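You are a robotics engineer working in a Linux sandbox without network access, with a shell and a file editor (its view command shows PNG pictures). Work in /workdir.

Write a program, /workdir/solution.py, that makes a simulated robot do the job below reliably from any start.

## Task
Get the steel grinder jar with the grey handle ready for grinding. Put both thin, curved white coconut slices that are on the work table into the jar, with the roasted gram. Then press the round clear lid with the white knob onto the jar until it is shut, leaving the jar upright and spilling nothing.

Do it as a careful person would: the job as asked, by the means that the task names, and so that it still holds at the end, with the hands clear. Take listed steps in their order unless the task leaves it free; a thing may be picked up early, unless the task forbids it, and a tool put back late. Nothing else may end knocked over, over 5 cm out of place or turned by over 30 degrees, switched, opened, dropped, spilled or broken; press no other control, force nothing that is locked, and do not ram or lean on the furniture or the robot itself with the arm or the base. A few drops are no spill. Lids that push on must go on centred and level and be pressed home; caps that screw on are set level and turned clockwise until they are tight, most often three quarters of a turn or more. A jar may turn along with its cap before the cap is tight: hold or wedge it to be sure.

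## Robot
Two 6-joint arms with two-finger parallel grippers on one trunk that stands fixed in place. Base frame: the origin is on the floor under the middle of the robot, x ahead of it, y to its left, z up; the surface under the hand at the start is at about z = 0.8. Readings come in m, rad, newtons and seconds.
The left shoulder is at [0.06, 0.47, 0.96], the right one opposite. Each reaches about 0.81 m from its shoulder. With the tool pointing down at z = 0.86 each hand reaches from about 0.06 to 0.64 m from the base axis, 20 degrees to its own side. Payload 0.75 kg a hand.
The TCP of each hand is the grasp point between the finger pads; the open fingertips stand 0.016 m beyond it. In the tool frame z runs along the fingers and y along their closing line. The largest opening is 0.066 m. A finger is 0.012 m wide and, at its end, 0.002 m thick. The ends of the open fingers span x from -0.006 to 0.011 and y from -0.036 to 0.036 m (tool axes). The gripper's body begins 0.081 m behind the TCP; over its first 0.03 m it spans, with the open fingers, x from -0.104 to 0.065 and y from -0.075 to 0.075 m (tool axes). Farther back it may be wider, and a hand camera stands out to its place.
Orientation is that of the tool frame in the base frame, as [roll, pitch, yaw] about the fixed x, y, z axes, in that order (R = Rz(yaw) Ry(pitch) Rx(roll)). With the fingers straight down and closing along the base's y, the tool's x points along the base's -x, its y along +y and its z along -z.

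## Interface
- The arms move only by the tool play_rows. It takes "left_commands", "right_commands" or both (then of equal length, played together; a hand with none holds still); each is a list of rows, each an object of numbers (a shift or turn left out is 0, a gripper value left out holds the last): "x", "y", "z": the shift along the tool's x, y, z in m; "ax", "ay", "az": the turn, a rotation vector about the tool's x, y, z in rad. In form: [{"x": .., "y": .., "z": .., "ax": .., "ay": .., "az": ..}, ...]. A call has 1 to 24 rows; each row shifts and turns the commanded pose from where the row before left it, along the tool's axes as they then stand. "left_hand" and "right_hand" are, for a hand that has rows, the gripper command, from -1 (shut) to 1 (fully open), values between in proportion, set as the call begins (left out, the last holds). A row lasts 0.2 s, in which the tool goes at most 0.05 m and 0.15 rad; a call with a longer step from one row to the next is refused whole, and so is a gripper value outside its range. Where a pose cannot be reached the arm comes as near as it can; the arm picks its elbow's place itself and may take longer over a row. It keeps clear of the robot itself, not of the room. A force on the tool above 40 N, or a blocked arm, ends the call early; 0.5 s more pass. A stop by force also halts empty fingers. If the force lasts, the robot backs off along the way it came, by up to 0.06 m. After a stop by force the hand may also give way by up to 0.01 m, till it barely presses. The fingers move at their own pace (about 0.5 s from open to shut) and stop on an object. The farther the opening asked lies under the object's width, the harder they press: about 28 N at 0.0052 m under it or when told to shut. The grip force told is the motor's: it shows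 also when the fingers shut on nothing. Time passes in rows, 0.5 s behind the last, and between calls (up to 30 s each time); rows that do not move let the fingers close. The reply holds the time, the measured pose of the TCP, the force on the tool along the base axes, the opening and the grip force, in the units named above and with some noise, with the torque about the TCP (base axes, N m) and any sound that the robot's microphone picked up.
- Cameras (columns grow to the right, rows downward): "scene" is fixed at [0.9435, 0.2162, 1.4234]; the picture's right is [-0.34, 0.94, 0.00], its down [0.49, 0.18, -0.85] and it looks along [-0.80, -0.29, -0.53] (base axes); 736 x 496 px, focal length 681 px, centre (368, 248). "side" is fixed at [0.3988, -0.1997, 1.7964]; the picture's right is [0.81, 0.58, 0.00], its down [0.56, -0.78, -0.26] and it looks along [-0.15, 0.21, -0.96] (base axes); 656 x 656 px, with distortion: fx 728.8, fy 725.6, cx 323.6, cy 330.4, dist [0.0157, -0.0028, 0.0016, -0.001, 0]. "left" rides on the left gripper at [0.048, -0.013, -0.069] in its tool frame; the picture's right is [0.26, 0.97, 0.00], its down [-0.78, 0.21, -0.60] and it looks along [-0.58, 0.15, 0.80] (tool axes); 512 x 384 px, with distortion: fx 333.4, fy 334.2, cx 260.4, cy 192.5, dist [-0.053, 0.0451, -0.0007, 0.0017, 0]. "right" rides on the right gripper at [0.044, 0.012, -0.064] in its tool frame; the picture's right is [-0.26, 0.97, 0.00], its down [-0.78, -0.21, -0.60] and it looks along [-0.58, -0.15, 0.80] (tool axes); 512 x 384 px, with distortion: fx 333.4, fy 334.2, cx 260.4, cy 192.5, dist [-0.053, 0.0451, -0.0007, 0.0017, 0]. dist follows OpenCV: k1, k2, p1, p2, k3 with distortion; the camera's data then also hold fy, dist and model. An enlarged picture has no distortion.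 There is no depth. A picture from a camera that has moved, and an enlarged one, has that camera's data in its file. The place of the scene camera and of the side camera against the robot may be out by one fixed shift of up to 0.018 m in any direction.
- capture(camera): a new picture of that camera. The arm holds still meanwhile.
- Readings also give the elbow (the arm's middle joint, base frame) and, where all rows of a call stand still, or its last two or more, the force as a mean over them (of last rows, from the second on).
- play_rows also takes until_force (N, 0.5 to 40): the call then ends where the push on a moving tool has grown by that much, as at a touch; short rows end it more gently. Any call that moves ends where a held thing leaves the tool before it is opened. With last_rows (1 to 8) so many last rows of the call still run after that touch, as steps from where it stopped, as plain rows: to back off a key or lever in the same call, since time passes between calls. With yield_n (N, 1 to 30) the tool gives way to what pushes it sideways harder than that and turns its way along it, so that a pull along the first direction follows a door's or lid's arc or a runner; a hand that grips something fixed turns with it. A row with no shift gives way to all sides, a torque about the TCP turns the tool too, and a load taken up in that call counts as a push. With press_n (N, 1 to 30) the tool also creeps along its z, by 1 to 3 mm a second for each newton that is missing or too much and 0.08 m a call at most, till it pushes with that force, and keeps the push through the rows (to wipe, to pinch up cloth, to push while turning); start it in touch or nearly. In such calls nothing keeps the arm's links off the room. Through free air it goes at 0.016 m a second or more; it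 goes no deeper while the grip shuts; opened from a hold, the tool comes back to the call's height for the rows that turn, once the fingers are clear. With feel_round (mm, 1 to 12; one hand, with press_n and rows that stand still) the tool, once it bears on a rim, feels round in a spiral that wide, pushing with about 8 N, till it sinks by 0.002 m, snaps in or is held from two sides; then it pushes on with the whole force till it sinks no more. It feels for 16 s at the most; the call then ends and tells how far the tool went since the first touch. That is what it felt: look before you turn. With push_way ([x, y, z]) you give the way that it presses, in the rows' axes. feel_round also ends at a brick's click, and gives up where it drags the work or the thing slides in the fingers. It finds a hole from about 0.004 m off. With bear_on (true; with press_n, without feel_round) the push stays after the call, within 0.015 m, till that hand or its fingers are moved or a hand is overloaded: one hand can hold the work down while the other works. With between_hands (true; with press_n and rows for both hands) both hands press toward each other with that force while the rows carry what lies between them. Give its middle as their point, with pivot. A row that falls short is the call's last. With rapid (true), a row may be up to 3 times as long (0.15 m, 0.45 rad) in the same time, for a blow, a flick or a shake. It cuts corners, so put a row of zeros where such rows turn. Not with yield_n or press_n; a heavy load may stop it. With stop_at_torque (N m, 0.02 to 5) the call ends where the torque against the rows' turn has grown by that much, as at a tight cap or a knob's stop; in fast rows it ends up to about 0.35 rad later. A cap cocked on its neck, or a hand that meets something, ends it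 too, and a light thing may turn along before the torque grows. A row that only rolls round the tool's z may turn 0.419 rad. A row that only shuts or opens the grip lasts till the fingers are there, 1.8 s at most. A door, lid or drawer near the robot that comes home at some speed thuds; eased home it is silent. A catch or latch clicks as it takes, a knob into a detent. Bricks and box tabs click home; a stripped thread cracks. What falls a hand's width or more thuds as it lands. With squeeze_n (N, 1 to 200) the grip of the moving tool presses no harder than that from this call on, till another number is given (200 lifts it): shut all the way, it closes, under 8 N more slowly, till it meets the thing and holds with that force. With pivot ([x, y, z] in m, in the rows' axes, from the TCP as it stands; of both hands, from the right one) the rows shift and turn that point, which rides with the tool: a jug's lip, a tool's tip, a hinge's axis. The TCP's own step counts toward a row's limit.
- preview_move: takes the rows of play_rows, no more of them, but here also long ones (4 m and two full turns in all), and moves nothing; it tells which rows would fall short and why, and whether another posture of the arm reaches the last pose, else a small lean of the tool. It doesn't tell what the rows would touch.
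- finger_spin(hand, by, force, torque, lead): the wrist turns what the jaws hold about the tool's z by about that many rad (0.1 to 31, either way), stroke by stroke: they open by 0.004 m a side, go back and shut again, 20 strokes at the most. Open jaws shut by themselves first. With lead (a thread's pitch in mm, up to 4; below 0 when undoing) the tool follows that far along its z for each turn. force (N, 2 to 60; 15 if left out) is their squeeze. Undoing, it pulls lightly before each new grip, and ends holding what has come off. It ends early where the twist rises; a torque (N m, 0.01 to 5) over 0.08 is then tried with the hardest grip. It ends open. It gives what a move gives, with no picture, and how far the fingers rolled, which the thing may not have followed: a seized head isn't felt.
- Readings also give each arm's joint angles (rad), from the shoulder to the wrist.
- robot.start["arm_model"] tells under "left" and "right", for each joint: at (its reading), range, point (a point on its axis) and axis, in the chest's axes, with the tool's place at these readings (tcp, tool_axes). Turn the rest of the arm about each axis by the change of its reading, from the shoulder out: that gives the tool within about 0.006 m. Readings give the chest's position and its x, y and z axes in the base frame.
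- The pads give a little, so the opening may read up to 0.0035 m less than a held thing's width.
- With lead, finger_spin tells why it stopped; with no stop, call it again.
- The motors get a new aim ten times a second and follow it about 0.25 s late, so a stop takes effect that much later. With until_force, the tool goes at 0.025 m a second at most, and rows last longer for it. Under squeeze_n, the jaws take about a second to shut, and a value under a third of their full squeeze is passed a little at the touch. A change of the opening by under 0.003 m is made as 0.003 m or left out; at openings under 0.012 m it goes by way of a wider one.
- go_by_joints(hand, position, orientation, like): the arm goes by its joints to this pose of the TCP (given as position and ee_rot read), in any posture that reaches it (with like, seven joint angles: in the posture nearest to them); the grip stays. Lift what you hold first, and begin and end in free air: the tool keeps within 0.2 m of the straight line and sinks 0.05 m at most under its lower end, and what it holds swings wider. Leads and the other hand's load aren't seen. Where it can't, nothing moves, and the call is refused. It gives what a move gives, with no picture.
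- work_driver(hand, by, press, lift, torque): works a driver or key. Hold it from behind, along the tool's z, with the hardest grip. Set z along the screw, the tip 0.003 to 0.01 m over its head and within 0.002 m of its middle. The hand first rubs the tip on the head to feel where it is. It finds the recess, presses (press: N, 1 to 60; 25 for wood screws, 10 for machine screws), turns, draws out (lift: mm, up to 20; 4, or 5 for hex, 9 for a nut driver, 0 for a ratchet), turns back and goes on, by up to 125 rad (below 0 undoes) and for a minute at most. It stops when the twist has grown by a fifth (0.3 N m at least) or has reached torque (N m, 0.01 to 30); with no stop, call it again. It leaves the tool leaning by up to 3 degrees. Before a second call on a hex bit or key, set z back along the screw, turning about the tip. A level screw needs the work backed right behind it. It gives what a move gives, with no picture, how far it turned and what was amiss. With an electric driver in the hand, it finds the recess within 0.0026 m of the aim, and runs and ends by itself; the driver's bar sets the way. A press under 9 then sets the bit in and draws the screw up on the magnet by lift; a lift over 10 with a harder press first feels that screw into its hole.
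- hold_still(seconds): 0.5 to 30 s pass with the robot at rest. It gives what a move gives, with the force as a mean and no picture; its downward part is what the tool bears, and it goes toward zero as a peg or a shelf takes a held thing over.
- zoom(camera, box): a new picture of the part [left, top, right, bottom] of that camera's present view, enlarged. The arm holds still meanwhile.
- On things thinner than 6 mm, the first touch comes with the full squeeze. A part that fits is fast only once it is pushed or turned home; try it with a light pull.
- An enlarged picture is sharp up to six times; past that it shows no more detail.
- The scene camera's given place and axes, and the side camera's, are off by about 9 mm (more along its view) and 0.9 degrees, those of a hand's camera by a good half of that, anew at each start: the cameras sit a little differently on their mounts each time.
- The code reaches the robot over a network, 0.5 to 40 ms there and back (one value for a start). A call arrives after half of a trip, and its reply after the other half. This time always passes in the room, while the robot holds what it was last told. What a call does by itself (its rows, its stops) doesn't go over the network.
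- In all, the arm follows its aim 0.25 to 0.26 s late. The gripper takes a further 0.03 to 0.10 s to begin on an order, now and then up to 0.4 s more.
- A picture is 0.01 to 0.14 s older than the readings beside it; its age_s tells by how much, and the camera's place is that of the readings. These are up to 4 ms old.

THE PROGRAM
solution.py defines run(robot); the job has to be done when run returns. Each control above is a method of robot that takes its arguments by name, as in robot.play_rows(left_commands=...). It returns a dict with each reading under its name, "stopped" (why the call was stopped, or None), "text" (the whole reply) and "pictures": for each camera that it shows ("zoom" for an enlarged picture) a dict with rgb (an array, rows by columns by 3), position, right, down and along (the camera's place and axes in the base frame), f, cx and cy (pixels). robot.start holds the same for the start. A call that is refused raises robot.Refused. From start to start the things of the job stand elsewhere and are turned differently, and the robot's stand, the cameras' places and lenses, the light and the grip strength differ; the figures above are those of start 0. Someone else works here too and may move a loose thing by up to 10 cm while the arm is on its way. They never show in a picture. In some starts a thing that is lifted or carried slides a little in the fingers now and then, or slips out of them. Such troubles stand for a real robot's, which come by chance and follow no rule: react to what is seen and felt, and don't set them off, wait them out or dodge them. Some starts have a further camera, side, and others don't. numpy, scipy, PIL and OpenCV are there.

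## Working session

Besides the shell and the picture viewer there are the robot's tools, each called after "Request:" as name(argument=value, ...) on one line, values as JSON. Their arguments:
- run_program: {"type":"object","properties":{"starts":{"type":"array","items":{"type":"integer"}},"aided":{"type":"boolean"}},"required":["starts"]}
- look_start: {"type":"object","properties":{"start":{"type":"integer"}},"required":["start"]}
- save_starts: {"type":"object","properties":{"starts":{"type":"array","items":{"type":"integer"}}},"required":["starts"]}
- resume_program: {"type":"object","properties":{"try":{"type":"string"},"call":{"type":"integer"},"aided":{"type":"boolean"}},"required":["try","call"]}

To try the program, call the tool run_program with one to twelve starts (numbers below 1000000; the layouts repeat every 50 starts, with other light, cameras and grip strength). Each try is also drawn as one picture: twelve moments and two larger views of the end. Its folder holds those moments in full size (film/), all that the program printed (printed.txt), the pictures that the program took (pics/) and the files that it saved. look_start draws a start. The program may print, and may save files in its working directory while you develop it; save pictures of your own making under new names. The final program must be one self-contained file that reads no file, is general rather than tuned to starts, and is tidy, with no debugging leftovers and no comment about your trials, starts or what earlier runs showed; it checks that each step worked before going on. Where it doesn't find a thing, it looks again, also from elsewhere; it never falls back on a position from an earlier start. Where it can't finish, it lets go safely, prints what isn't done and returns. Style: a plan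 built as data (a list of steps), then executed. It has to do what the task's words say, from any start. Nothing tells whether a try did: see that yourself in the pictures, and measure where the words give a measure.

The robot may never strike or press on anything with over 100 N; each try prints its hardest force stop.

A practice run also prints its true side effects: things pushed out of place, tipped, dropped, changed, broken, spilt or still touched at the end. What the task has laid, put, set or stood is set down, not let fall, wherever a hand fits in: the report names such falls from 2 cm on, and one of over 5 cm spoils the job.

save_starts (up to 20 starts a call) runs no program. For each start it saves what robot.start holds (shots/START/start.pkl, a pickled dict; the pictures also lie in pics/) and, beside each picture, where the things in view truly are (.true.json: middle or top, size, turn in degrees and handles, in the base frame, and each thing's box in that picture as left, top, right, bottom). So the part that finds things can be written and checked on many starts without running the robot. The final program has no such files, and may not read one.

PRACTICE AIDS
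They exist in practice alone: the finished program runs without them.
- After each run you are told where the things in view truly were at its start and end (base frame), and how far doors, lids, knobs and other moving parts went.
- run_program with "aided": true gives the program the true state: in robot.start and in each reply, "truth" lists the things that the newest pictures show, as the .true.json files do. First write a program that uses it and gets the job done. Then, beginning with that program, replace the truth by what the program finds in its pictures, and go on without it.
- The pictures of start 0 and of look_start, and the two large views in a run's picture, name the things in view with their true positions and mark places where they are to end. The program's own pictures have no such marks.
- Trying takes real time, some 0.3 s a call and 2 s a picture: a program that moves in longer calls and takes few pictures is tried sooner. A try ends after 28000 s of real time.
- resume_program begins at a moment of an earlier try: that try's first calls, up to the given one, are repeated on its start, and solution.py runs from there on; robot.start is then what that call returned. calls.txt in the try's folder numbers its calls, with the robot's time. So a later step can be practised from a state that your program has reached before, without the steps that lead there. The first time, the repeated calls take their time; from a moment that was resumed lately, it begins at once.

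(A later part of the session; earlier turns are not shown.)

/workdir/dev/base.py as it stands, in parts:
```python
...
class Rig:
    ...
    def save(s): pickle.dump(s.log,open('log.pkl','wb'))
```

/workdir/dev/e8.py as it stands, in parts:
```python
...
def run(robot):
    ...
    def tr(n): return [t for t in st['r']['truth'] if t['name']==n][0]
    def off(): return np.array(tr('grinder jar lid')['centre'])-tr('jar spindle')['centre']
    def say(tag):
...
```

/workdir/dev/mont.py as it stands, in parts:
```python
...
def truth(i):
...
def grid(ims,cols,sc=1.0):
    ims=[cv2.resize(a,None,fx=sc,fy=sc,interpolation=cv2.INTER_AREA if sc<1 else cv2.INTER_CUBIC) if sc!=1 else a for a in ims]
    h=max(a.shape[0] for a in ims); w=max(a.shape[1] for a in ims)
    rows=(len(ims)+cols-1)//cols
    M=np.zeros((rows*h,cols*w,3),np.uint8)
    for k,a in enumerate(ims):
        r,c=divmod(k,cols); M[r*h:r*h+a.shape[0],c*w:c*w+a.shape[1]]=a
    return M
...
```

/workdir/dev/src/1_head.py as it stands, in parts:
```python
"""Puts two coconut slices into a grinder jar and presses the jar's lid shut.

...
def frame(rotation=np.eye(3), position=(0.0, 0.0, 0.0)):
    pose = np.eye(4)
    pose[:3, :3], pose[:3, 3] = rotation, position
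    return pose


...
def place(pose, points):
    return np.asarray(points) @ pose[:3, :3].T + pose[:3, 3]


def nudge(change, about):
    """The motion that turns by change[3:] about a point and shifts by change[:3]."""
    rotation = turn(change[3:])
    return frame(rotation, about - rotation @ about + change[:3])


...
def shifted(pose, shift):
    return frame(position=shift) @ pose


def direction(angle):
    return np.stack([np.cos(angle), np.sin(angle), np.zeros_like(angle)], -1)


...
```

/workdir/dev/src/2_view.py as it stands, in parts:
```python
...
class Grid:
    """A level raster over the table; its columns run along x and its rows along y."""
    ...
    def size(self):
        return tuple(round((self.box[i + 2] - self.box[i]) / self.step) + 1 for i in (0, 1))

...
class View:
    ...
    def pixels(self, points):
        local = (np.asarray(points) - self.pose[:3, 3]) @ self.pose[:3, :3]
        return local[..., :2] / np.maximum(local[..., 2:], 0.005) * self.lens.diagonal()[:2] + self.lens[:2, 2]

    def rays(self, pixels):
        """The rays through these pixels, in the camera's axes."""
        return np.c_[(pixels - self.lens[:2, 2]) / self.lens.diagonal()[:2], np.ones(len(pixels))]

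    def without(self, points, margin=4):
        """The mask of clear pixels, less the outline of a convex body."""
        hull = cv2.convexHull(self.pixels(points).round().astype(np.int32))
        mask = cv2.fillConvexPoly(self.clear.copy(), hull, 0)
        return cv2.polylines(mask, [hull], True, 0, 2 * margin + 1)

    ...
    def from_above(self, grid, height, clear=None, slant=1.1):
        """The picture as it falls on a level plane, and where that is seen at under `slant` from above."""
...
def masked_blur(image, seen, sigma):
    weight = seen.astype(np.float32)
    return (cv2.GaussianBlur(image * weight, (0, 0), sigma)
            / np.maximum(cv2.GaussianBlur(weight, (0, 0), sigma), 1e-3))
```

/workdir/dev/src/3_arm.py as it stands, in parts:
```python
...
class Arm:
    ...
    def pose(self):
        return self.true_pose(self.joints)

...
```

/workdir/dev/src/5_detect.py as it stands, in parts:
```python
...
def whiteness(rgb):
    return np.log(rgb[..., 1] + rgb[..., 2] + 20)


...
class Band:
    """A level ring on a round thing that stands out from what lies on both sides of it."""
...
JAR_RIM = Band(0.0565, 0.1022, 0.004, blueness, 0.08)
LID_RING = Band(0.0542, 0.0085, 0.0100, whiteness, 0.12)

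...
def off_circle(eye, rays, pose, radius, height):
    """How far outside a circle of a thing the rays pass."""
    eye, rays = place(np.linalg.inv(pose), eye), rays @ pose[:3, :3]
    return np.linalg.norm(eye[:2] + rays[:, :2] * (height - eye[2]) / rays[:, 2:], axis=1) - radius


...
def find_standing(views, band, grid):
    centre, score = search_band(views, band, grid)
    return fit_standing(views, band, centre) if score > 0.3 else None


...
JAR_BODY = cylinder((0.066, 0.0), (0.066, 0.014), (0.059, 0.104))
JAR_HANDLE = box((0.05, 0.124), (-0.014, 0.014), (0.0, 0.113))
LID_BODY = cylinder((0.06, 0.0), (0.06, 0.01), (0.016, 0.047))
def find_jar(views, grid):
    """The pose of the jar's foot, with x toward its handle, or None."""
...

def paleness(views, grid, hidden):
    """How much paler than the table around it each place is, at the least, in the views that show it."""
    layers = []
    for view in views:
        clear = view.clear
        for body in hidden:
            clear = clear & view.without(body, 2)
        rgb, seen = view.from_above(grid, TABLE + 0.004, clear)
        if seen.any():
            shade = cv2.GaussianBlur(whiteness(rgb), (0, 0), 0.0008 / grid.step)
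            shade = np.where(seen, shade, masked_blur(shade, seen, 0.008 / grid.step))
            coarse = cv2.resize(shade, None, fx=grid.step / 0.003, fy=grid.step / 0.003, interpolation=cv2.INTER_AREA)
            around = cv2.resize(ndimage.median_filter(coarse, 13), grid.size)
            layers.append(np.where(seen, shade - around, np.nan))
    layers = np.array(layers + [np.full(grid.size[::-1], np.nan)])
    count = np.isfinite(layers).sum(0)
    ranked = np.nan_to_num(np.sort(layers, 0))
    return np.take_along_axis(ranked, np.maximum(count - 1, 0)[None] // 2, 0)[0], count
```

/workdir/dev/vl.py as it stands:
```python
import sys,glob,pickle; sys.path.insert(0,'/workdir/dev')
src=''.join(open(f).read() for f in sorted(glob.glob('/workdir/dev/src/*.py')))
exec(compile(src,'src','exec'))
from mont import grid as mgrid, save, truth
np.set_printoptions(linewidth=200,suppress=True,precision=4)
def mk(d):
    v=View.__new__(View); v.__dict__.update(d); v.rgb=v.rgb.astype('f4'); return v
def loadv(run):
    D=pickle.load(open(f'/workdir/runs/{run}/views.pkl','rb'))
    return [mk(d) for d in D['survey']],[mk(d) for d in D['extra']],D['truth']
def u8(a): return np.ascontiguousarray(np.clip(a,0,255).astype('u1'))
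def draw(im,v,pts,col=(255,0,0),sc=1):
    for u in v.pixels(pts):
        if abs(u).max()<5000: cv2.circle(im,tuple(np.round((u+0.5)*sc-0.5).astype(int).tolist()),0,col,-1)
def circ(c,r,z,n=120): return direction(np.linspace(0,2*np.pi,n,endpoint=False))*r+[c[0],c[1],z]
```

```bash
cd /workdir; cat > /tmp/a.py <<'E'
exec(open('dev/vl.py').read())
def edge(view,pose,r,h,sign,span=0.0015):
    step=0.0001; out=direction(np.linspace(0,2*np.pi,180,endpoint=False)); radii=r+step*np.arange(-int(span/step)-8,int(span/step)+9)
    px=view.pixels(place(pose,out[:,None]*radii[:,None]+UP*h)).astype('f4')
    sh=cv2.remap(cv2.GaussianBlur(view.rgb,(0,0),0.7),px,None,cv2.INTER_LINEAR)[...,1:].sum(-1); clear=cv2.remap(view.clear,px,None,cv2.INTER_NEAREST).all(1)
    g=sign*ndimage.gaussian_filter1d(sh,3,axis=1,order=1)[:,8:-8]; b=g.argmax(1); rows=np.arange(180)
    ok=clear&(g[rows,b]>3)&(b>0)&(b<g.shape[1]-1)
    return view.rays(px[rows,b+8][ok])@view.pose[:3,:3].T
G=Grid(WORK_AREA,0.002); data=[]
for run,idx in [('011_start0',(0,1,2)),('006_start0',(0,1)),('006_start1',(0,1)),('006_start2',(0,1)),('006_start3',(0,1))]:
    S,X,T=loadv(run); lid=find_standing(S,LID_RING,G); P=frame(position=[*lid,TABLE]); V=[X[i] for i in idx]+S
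    for nm,r,h,s in (('in',.0492,.0085,1),('out',.0592,.0085,-1)):
        tr=[(v.pose[:3,3],edge(v,P,r,h,s)) for v in V]; tr=[t for t in tr if len(t[1])>30]
        f=least_squares(lambda c:np.concatenate([off_circle(e,ry,frame(position=[lid[0]+c[0],lid[1]+c[1],TABLE]),c[2],c[3]) for e,ry in tr[:len(idx)]]),[0,0,r,h],loss='cauchy',f_scale=.0002,x_scale=.001)
        f2=least_squares(lambda c:np.concatenate([off_circle(e,ry,frame(position=[lid[0]+c[0],lid[1]+c[1],TABLE]),c[2],c[3]) for e,ry in tr]),[0,0,r,h],loss='cauchy',f_scale=.0002,x_scale=.001)
        print(run,nm,f.x*1e3,np.median(abs(f.fun))*1e3,'all',f2.x*1e3,len(tr))
S,X,T=loadv('011_start0'); lid=find_standing(S,LID_RING,G)
ims=[]
for i in (2,3):
    v=X[i]; im=u8(cv2.resize(v.rgb,None,fx=3,fy=3,interpolation=cv2.INTER_CUBIC))
    for r,h in ((.0492,.0085),(.0592,.0085),(.0155,.047),(.0155,.041),(.0103,.024)):
        for u in v.pixels(circ(lid,r,TABLE+h,90)): cv2.circle(im,tuple(np.round((u+.5)*3-.5).astype(int).tolist()),1,(255,0,0),-1)
    ims.append(im[:800,200:1400])
save('dev/a.png',mgrid(ims,1))
for i in range(30):
    T=truth(i); s=[t for t in T if t['name']=='coconut slice']
    try: j=[t for t in T if t['name']=='jar spindle'][0]['centre']; l=[t for t in T if t['name']=='grinder jar lid'][0]['centre']
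    except: continue
    d=lambda c,y:np.hypot(c[0]-.06,c[1]-y)
    print(i,'jar R%.2f L%.2f lid L%.2f'%(d(j,-.47),d(j,.47),d(l,.47)),*['| R%.2f L%.2f j%.2f %d'%(d(t['centre'],-.47),d(t['centre'],.47),np.hypot(t['centre'][0]-j[0],t['centre'][1]-j[1]),t['size'][0]*1e3) for t in s])
E
python3 /tmp/a.py
```

```text
011_start0 in [ 0.0758 -0.0642 49.1272  9.0468] 0.07236353009142799 all [ 0.0217 -0.0175 49.2266  8.8647] 10
011_start0 out [ 0.0458 -0.0932 58.6792  8.6091] 0.07453025591734608 all [ 0.021  -0.038  58.9331  8.3524] 11
006_start0 in [ 0.0224 -0.0276 49.1796  8.9902] 0.04702266065109706 all [ 0.0203 -0.0238 49.24    8.7947] 9
006_start0 out [-0.0081 -0.1317 58.8238  8.4591] 0.06366736774546938 all [ 0.015   0.0029 58.9529  8.4498] 9
006_start1 in [-0.0549  0.144  49.5031  9.1379] 0.05277418452101501 all [-0.0069  0.0521 49.5608  8.8798] 7
006_start1 out [-0.0735  0.1144 58.9823  8.7626] 0.05771093705586594 all [-0.0066  0.0924 59.0531  8.6081] 8
006_start2 in [ 0.1519 -0.2181 49.3254  8.204 ] 0.05417116866629837 all [ 0.0171  0.0264 49.2414  8.7457] 8
006_start2 out [ 0.1096 -0.2434 58.8687  7.6953] 0.058363233795398484 all [ 0.0132  0.0186 58.747   8.3956] 8
006_start3 in [ 0.0622  0.0137 49.421   8.6028] 0.04964339247278543 all [ 0.013   0.0451 49.3245  8.8946] 9
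006_start3 out [ 0.0129 -0.006  59.0064  8.2828] 0.05961898585273018 all [ 0.0093  0.0237 58.9471  8.6092] 10
0 jar R0.56 L0.51 lid L0.43 | R0.51 L0.79 j0.28 52 | R0.41 L0.63 j0.16 43
1 jar R0.64 L0.49 lid L0.40 | R0.56 L0.60 j0.12 52 | R0.44 L0.61 j0.20 43
2 jar R0.56 L0.56 lid L0.46 | R0.48 L0.73 j0.17 52 | R0.44 L0.63 j0.13 43
3 jar R0.58 L0.50 lid L0.47 | R0.54 L0.66 j0.16 52 | R0.44 L0.70 j0.20 43
4 jar R0.53 L0.50 lid L0.43 | R0.59 L0.65 j0.21 52 | R0.38 L0.64 j0.16 43
5 jar R0.64 L0.48 lid L0.44 | R0.57 L0.69 j0.22 52 | R0.47 L0.73 j0.27 43
6 jar R0.60 L0.52 lid L0.47 | R0.54 L0.68 j0.16 52 | R0.41 L0.63 j0.19 43
8 jar R0.53 L0.55 lid L0.50 | R0.52 L0.68 j0.14 52 | R0.55 L0.78 j0.24 43
9 jar R0.65 L0.49 lid L0.44 | R0.56 L0.71 j0.22 52 | R0.42 L0.73 j0.28 43
10 jar R0.58 L0.49 lid L0.43 | R0.58 L0.75 j0.27 52 | R0.50 L0.62 j0.13 43
11 jar R0.56 L0.48 lid L0.43 | R0.42 L0.73 j0.25 52 | R0.48 L0.63 j0.14 43
12 jar R0.66 L0.55 lid L0.40 | R0.49 L0.75 j0.24 52 | R0.44 L0.65 j0.21 43
13 jar R0.57 L0.51 lid L0.43 | R0.43 L0.75 j0.24 52 | R0.56 L0.68 j0.18 43
14 jar R0.58 L0.61 lid L0.43 | R0.49 L0.77 j0.17 52 | R0.34 L0.72 j0.24 43
16 jar R0.57 L0.47 lid L0.43 | R0.61 L0.70 j0.26 52 | R0.33 L0.69 j0.25 43
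17 jar R0.57 L0.48 lid L0.43 | R0.60 L0.65 j0.20 52 | R0.45 L0.76 j0.28 43
18 jar R0.58 L0.50 lid L0.43 | R0.38 L0.75 j0.28 52 | R0.43 L0.68 j0.20 43
19 jar R0.65 L0.48 lid L0.40 | R0.48 L0.69 j0.24 52 | R0.42 L0.64 j0.23 43
20 jar R0.60 L0.55 lid L0.43 | R0.58 L0.78 j0.23 52 | R0.33 L0.72 j0.27 43
21 jar R0.68 L0.50 lid L0.40 | R0.53 L0.65 j0.18 52 | R0.42 L0.66 j0.26 43
22 jar R0.60 L0.50 lid L0.43 | R0.47 L0.76 j0.26 52 | R0.51 L0.61 j0.12 43
23 jar R0.60 L0.44 lid L0.40 | R0.65 L0.53 j0.14 52 | R0.59 L0.58 j0.15 43
24 jar R0.49 L0.57 lid L0.46 | R0.54 L0.75 j0.22 52 | R0.38 L0.66 j0.11 43
25 jar R0.65 L0.50 lid L0.40 | R0.60 L0.73 j0.23 52 | R0.51 L0.49 j0.18 43
26 jar R0.62 L0.45 lid L0.40 | R0.57 L0.60 j0.15 52 | R0.45 L0.71 j0.27 43
27 jar R0.61 L0.62 lid L0.46 | R0.43 L0.78 j0.23 52 | R0.31 L0.76 j0.30 43
28 jar R0.57 L0.47 lid L0.43 | R0.52 L0.62 j0.15 52 | R0.45 L0.59 j0.13 43
29 jar R0.62 L0.45 lid L0.40 | R0.56 L0.57 j0.12 52 | R0.44 L0.58 j0.18 43
```

View /workdir/dev/a.png

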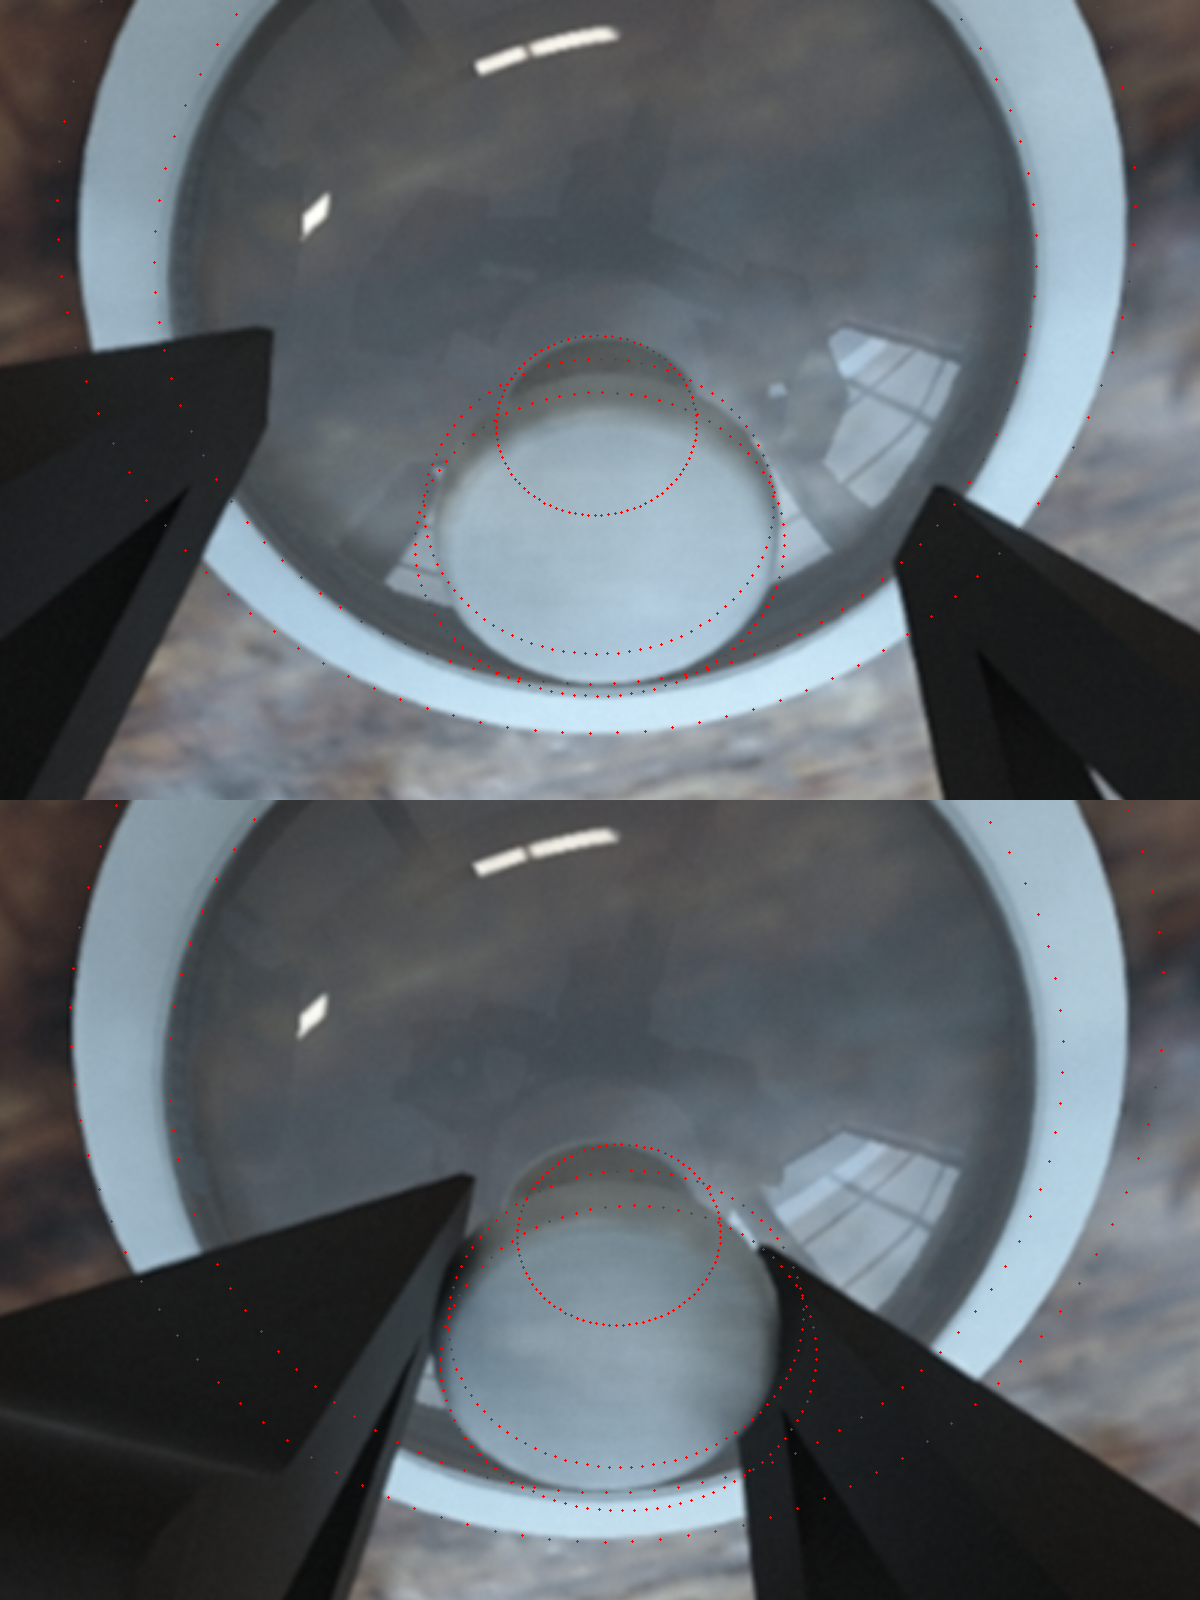

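```bash
cd /workdir; cat > /tmp/b.py <<'E'
def trace_band(view, band, pose, span):
    step = 0.0002
    half = round(band.width / 2 / step)
    flank = min(half, 8)
    reach = round(span / step) + half + flank
    outward = direction(np.linspace(0, 2 * np.pi, 360, endpoint=False))
    radii = band.radius + step * np.arange(-reach, reach + 1)
    pixels = view.pixels(place(pose, outward[:, None] * radii[:, None] + UP * band.height)).astype(np.float32)
    shade = band.shade(cv2.remap(cv2.GaussianBlur(view.rgb, (0, 0), 0.7), pixels, None, cv2.INTER_LINEAR))
    clear = cv2.remap(view.clear, pixels, None, cv2.INTER_NEAREST)
    shade = ndimage.uniform_filter1d(shade, 3, 0, mode="wrap")
    rise = ndimage.correlate1d(shade, np.r_[-np.ones(flank), 0, np.ones(flank)] / flank, 1)
    rise *= ndimage.minimum_filter1d(clear, 2 * flank + 1, 1)
    up, down = rise[:, flank:-flank - 2 * half], -rise[:, flank + 2 * half:-flank]
    best = (np.maximum(up, 0) * np.maximum(down, 0)).argmax(1)
    rows = np.arange(len(best))
    rows = rows[(np.minimum(up, down)[rows, best] > band.contrast) & (best > 0) & (best < up.shape[1] - 1)]
    slope = np.gradient(np.exp(shade), axis=1)
    edges=[]
    for side in (-1, 1):
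        near = (best[rows] + half + flank + side * half)[:, None] + np.arange(-WIN, WIN+1)
        weight = np.maximum(-side * slope[rows[:, None], near], 1e-6) ** PW
        edges.append((pixels[rows[:, None], near] * weight[..., None]).sum(1) / weight.sum(1)[:, None])
    return [view.rays(e) @ view.pose[:3, :3].T for e in edges]
WIN=5;PW=3
LID_RING = Band(0.0541, 0.0086, 0.0097, whiteness, 0.12)
def fit_band(views, band, pose, free=2, spans=(0.005,0.002)):
    for span in spans:
        traces=[(v.pose[:3,3],r,s) for v in views for r,s in zip(trace_band(v,band,pose,span),(-1,1))]
        moved=lambda c: nudge(np.r_[c,np.zeros(6-free)],pose[:3,3])@pose
        fit=least_squares(lambda c: np.concatenate([off_circle(e,r,moved(c),band.radius+s*band.width/2,band.height) for e,r,s in traces]),np.zeros(free),loss='cauchy',f_scale=0.0003,x_scale=np.array([.001,.001,.001,.02,.02])[:free])
        pose=moved(fit.x)
    return pose,len(fit.fun),(np.abs(fit.fun)<0.0006).sum(),round(np.median(np.abs(fit.fun))*1e3,3)
E
cat > /tmp/a.py <<'E'
exec(open('dev/vl.py').read())
G=Grid(WORK_AREA,0.002); D={}
for run in ['011_start0','006_start0','006_start1','006_start2','006_start3']:
    S,X,T=loadv(run); D[run]=S,X,find_jar(S,G),find_standing(S,LID_RING,G)
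exec(open('/tmp/b.py').read())
for run,(S,X,jar,lid) in D.items():
    P=frame(position=[*lid,TABLE])
    for i in ((0,1,2,3) if '011' in run else (0,1)):
        p,n,g,m=fit_band([X[i]],LID_RING,P,5); print(run,i,((p[:3,3]-P[:3,3])*1e3).round(2),np.degrees(p[:2,2]).round(2),n,g,m)
    if '006' in run:
      for i in (2,5):
        p,n,g,m=fit_band([X[i]],JAR_RIM,jar,2); print('  jar',i,((p[:3,3]-jar[:3,3])*1e3).round(2),n,g,m)
S,X,jar,lid=D['011_start0'];P=frame(position=[*lid,TABLE])
H=np.linalg.inv(X[3].hand)@P
for i in (2,3,4,5,7,9):
    p,n,g,m=fit_band([X[i]],LID_RING,X[i].hand@H,5,(0.008,0.004,0.002)); h=np.linalg.inv(X[i].hand)@p
    print(i,'rel jar',((p[:3,3]-jar[:3,3])*1e3).round(2),np.degrees(p[:2,2]).round(2),'in hand',(h[:3,3]*1e3).round(2),np.degrees(h[:2,2]).round(2),n,g,m)
for i in (5,7,6,8):
    v=X[i]
    try:
        p,n,g,m=fit_band([v],JAR_RIM,jar,2); print('jar',i,(p[:3,3]-jar[:3,3])*1e3,n,g,m)
    except Exception as e: print(i,e)
for i in (11,12):
    p,n,g,m=fit_band([X[i]],LID_RING,shifted(jar,UP*0.1),5); print(i,(p[:3,3]-jar[:3,3])*1e3,np.degrees(p[:2,2]),n,g,m)
E
python3 /tmp/a.py
```

```text
011_start0 0 [ 0.54 -0.26 -0.25] [ 1.72 -0.6 ] 452 452 0.083
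011_start0 1 [ 0.65 -0.2  -0.17] [ 1.05 -0.09] 452 449 0.163
011_start0 2 [ 2.44 -0.13 -1.33] [ 0.78 -0.19] 386 373 0.169
011_start0 3 [ 1.29 -2.24 -2.39] [-0.06 -0.01] 308 292 0.179
006_start0 0 [ 0.2  -0.37 -0.16] [ 0.81 -0.99] 476 476 0.059
006_start0 1 [ 0.14 -0.37 -0.09] [ 0.48 -0.56] 490 488 0.113
  jar 2 [0.3  0.12 0.  ] 434 428 0.125
  jar 5 [ 0.08 -0.18  0.  ] 576 572 0.18
006_start1 0 [-0.    0.05  1.14] [ 0.76 -1.  ] 512 512 0.139
006_start1 1 [-0.05  0.13  0.95] [ 0.5  -0.55] 518 518 0.183
  jar 2 [-0.02 -0.84  0.  ] 426 307 0.278
  jar 5 [-0.32 -0.01  0.  ] 592 441 0.33
006_start2 0 [ 0.29 -0.56 -0.54] [ 0.84 -1.36] 492 492 0.114
006_start2 1 [ 0.28 -0.61 -0.57] [ 0.61 -1.09] 496 492 0.158
  jar 2 [ 0.09 -0.11  0.  ] 558 491 0.233
  jar 5 [0.14 0.08 0.  ] 532 483 0.225
006_start3 0 [ 0.32 -0.59  0.03] [ 1.62 -2.38] 398 398 0.038
006_start3 1 [ 0.45 -0.56  0.07] [ 1.29 -1.59] 412 408 0.058
  jar 2 [-0.05 -0.19  0.  ] 404 381 0.228
  jar 5 [-0.39 -0.22  0.  ] 498 476 0.228
2 rel jar [ 74.47 167.5   -1.33] [ 0.78 -0.2 ] in hand [-0.1   0.57 46.66] [-0.52  0.28] 386 373 0.17
3 rel jar [ 73.33 165.39  -2.39] [-0.05 -0.01] in hand [ 0.13  0.31 45.93] [0.2  0.18] 308 291 0.176
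4 rel jar [ 69.8  172.14  51.24] [0.45 0.37] in hand [-0.49  0.33 45.96] [0.93 0.29] 312 306 0.13
5 rel jar [  1.84   1.62 134.3 ] [-0.57  1.  ] in hand [-0.53  0.42 45.93] [0.83 0.47] 310 299 0.128
7 rel jar [  1.58   0.92 115.  ] [-0.13  0.56] in hand [-0.54  0.44 45.88] [0.77 0.49] 310 299 0.134
9 rel jar [ 1.3   0.25 98.46] [0.26 0.78] in hand [ 1.14  0.51 45.86] [-0.95  0.15] 268 258 0.148
jar 5 [-0.4262  0.3677  0.    ] 154 110 0.334
jar 7 [ 3.1234 -1.4447  0.    ] 8 4 0.534
jar 6 [-1.3531 -0.6741  0.    ] 38 25 0.216
jar 8 [ 0.0829 -0.085   0.    ] 40 21 0.567
11 [ 1.3299  1.1796 98.5572] [ 1.8347 -0.2019] 472 472 0.111
12 [ 0.6864  0.628  99.6924] [ 0.4081 -0.2923] 408 342 0.232
```

```bash
cd /workdir
python3 - <<'E'
s=open('/workdir/dev/src/5_detect.py').read()
s=s[:s.index('def paleness(')]
s=s.replace("LID_RING = Band(0.0542, 0.0085, 0.0100, whiteness, 0.12)","LID_RING = Band(0.0541, 0.0087, 0.0096, whiteness, 0.12)")
s+='''def paleness(views, grid, height, hidden=()):
    """How much paler than its surroundings each place is; views with glare on it count less."""
    total, weights = np.zeros((2,) + grid.size[::-1])
    for view in views:
        clear = view.clear
        for body in hidden:
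            clear = clear & view.without(body, 2)
        rgb, seen = view.from_above(grid, height, clear)
        if seen.any():
            shade = cv2.GaussianBlur(whiteness(rgb), (0, 0), 0.0008 / grid.step)
            shade = np.where(seen, shade, masked_blur(shade, seen, 0.008 / grid.step))
            coarse = cv2.resize(shade, None, fx=grid.step / 0.003, fy=grid.step / 0.003, interpolation=cv2.INTER_AREA)
            around = cv2.resize(ndimage.median_filter(coarse, 13), grid.size)
            weight = seen * np.exp(-3 * (around - np.median(around[seen])).clip(-0.5, 1.5))
            total, weights = total + weight * (shade - around), weights + weight
    return total / np.maximum(weights, 1e-6)


@dataclass
class Slice:
    """A coconut slice on the table, as an arc."""
    centre: np.ndarray
    radius: float
    facing: float       # the angle from the arc's centre to its middle
    length: float
    width: float
    paleness: float

    @classmethod
    def through(cls, spots, pale):
        """The arc that fits these spots best."""
        mean = spots.mean(0)
        along, across = np.linalg.svd(spots - mean, full_matrices=False)[2]
        bend = np.polyfit((spots - mean) @ along, (spots - mean) @ across, 2)[0]

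        def misses(centre):
            radii = np.linalg.norm(spots - centre, axis=1)
            return radii - radii.mean()

        centre = least_squares(misses, mean + 0.03 * np.sign(bend) * across, x_scale=0.01, max_nfev=30).x
        arms = (spots - centre) @ [1, 1j]
        facing, radius = np.angle(arms.mean()), np.abs(arms).mean()
        angles = np.angle(arms * np.exp(-1j * facing))
        return cls(centre, radius, facing, np.sqrt(12) * radius * angles.std(), np.sqrt(12) * np.abs(arms).std(), pale)

    def at(self, way):
        """The point so far along the arc from its middle, and the arc's heading there."""
        angle = self.facing + way / self.radius
        return np.r_[self.centre, TABLE] + self.radius * direction(angle), angle + np.pi / 2

    @property
    def middle(self):
        return self.at(0.0)[0]


def find_slices(views, grid, hidden):
    """The pale, thin, curved things on the table, the palest first."""
    pale = paleness(views, grid, TABLE + 0.004, hidden)
    found = []
    for level in (0.2, 0.3, 0.45, 0.6):
        mask = cv2.morphologyEx((pale > level).astype(np.uint8), cv2.MORPH_OPEN, np.ones((3, 3)))
        count, labels, stats, _ = cv2.connectedComponentsWithStats(mask)
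        for label in range(1, count):
            if 150e-6 < stats[label, cv2.CC_STAT_AREA] * grid.step ** 2 < 800e-6:
                blob = labels == label
                arc = Slice.through(grid.xy(np.argwhere(blob)[:, ::-1]), float(np.median(pale[blob])))
                arc.level=level; arc.fill=blob.sum()*grid.step**2/arc.length/arc.width
                found.append(arc)
    return found
'''
open('/workdir/dev/src/5_detect.py','w').write(s)
E
cat > /tmp/a.py <<'E'
exec(open('dev/vl.py').read())
import time
G=Grid(WORK_AREA,0.002); ims=[]
for run in ['011_start0','006_start1','006_start2','006_start3']:
    S,X,T=loadv(run); jar=find_jar(S,G); lid=find_standing(S,LID_RING,G)
    hid=[place(jar,JAR_BODY),place(jar,JAR_HANDLE),LID_BODY+[*lid,TABLE]]
    g=Grid(WORK_AREA,0.001); t=time.time(); F=find_slices(S,g,hid); print(run,time.time()-t)
    tr=[t['centre'][:2] for t in T if t['name']=='coconut slice']
    for a in F:
        d=min(np.linalg.norm(a.middle[:2]-c) for c in tr)
        if d<0.02 or (a.radius<0.08 and a.width<0.014 and a.length>0.03): print('  T' if d<0.02 else '  -',a.level,a.middle[:2].round(3),'R%.0f L%.0f W%.1f pale %.2f fill %.2f'%(a.radius*1e3,a.length*1e3,a.width*1e3,a.paleness,a.fill))
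    ims.append(np.repeat(u8(paleness(S,g,0.804,hid)*300+30)[...,None],3,2))
save('dev/a.png',mgrid(ims,4,0.75))
E
python3 /tmp/a.py
```

```text
011_start0 1.456103801727295
  - 0.2 [ 0.644 -0.438] R5 L35 W7.2 pale 0.28 fill 0.79
  - 0.2 [ 0.548 -0.387] R67 L77 W12.1 pale 0.33 fill 0.74
  - 0.2 [ 0.32  -0.285] R5 L30 W8.0 pale 0.27 fill 0.71
  T 0.2 [ 0.483 -0.198] R38 L58 W10.4 pale 0.45 fill 0.87
  T 0.2 [ 0.274 -0.12 ] R19 L49 W9.4 pale 0.63 fill 0.95
  T 0.3 [ 0.483 -0.198] R39 L58 W9.1 pale 0.49 fill 0.83
  T 0.3 [ 0.274 -0.12 ] R18 L48 W8.4 pale 0.67 fill 0.95
  T 0.45 [ 0.47  -0.191] R14 L24 W7.7 pale 0.64 fill 0.98
  T 0.45 [ 0.275 -0.12 ] R19 L47 W7.3 pale 0.71 fill 0.92
  T 0.6 [ 0.275 -0.12 ] R19 L45 W5.9 pale 0.74 fill 0.88
006_start1 1.5102667808532715
  - 0.2 [ 0.53 -0.46] R72 L30 W10.6 pale 0.26 fill 0.98
  - 0.2 [ 0.187 -0.432] R62 L36 W13.9 pale 0.41 fill 1.02
  - 0.2 [ 0.218 -0.422] R46 L36 W9.1 pale 0.29 fill 0.94
  - 0.2 [ 0.674 -0.387] R65 L38 W5.1 pale 0.30 fill 0.96
  T 0.2 [ 0.3   -0.093] R18 L50 W8.8 pale 0.67 fill 0.93
  - 0.2 [ 0.634 -0.048] R9 L50 W12.4 pale 0.24 fill 0.69
  T 0.2 [ 0.403 -0.022] R42 L56 W11.2 pale 0.70 fill 0.96
  - 0.2 [0.634 0.257] R6 L31 W8.1 pale 0.27 fill 0.78
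  - 0.3 [ 0.187 -0.43 ] R65 L32 W13.1 pale 0.43 fill 1.02
  T 0.3 [ 0.3   -0.093] R18 L49 W8.0 pale 0.70 fill 0.94
  T 0.3 [ 0.403 -0.022] R42 L55 W10.4 pale 0.71 fill 0.95
  T 0.45 [ 0.3   -0.093] R18 L48 W7.0 pale 0.74 fill 0.91
  T 0.45 [ 0.403 -0.022] R42 L55 W9.0 pale 0.74 fill 0.94
  T 0.6 [ 0.3   -0.093] R18 L46 W5.8 pale 0.77 fill 0.90
  T 0.6 [ 0.402 -0.022] R44 L54 W7.9 pale 0.76 fill 0.90
006_start2 1.4307541847229004
  T 0.2 [ 0.427 -0.154] R37 L56 W9.4 pale 0.72 fill 0.92
  T 0.2 [ 0.313 -0.116] R19 L49 W8.4 pale 0.70 fill 0.93
  T 0.3 [ 0.427 -0.154] R37 L56 W8.5 pale 0.75 fill 0.92
  T 0.3 [ 0.314 -0.115] R19 L48 W7.8 pale 0.73 fill 0.93
  T 0.45 [ 0.427 -0.154] R37 L55 W7.8 pale 0.76 fill 0.89
  T 0.45 [ 0.313 -0.116] R18 L47 W6.7 pale 0.77 fill 0.92
  T 0.6 [ 0.427 -0.153] R37 L55 W6.7 pale 0.79 fill 0.86
  T 0.6 [ 0.313 -0.116] R18 L45 W5.9 pale 0.78 fill 0.91
006_start3 1.4956777095794678
  - 0.2 [ 0.273 -0.461] R59 L37 W9.1 pale 0.32 fill 0.94
  - 0.2 [ 0.242 -0.405] R8 L44 W11.4 pale 0.38 fill 0.70
  T 0.2 [ 0.371 -0.137] R18 L48 W8.2 pale 0.64 fill 0.94
  - 0.2 [ 0.673 -0.071] R40 L41 W12.3 pale 0.51 fill 1.01
  T 0.2 [ 0.43  -0.061] R39 L56 W9.8 pale 0.74 fill 0.91
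  - 0.3 [ 0.253 -0.404] R6 L35 W7.7 pale 0.46 fill 0.82
  - 0.3 [ 0.604 -0.379] R7 L44 W11.0 pale 0.59 fill 0.69
  T 0.3 [ 0.37  -0.137] R18 L47 W7.5 pale 0.66 fill 0.94
  T 0.3 [ 0.43  -0.062] R40 L56 W9.1 pale 0.76 fill 0.92
  - 0.3 [ 0.673 -0.069] R34 L36 W12.2 pale 0.52 fill 1.01
  - 0.45 [ 0.604 -0.377] R6 L37 W8.3 pale 0.71 fill 0.77
  T 0.45 [ 0.37  -0.137] R18 L46 W6.5 pale 0.69 fill 0.92
  T 0.45 [ 0.429 -0.062] R40 L55 W8.2 pale 0.79 fill 0.90
  - 0.45 [ 0.674 -0.068] R27 L32 W10.9 pale 0.55 fill 0.91
  T 0.6 [ 0.371 -0.137] R18 L45 W5.2 pale 0.71 fill 0.89
  T 0.6 [ 0.43  -0.062] R41 L54 W7.2 pale 0.81 fill 0.88
```

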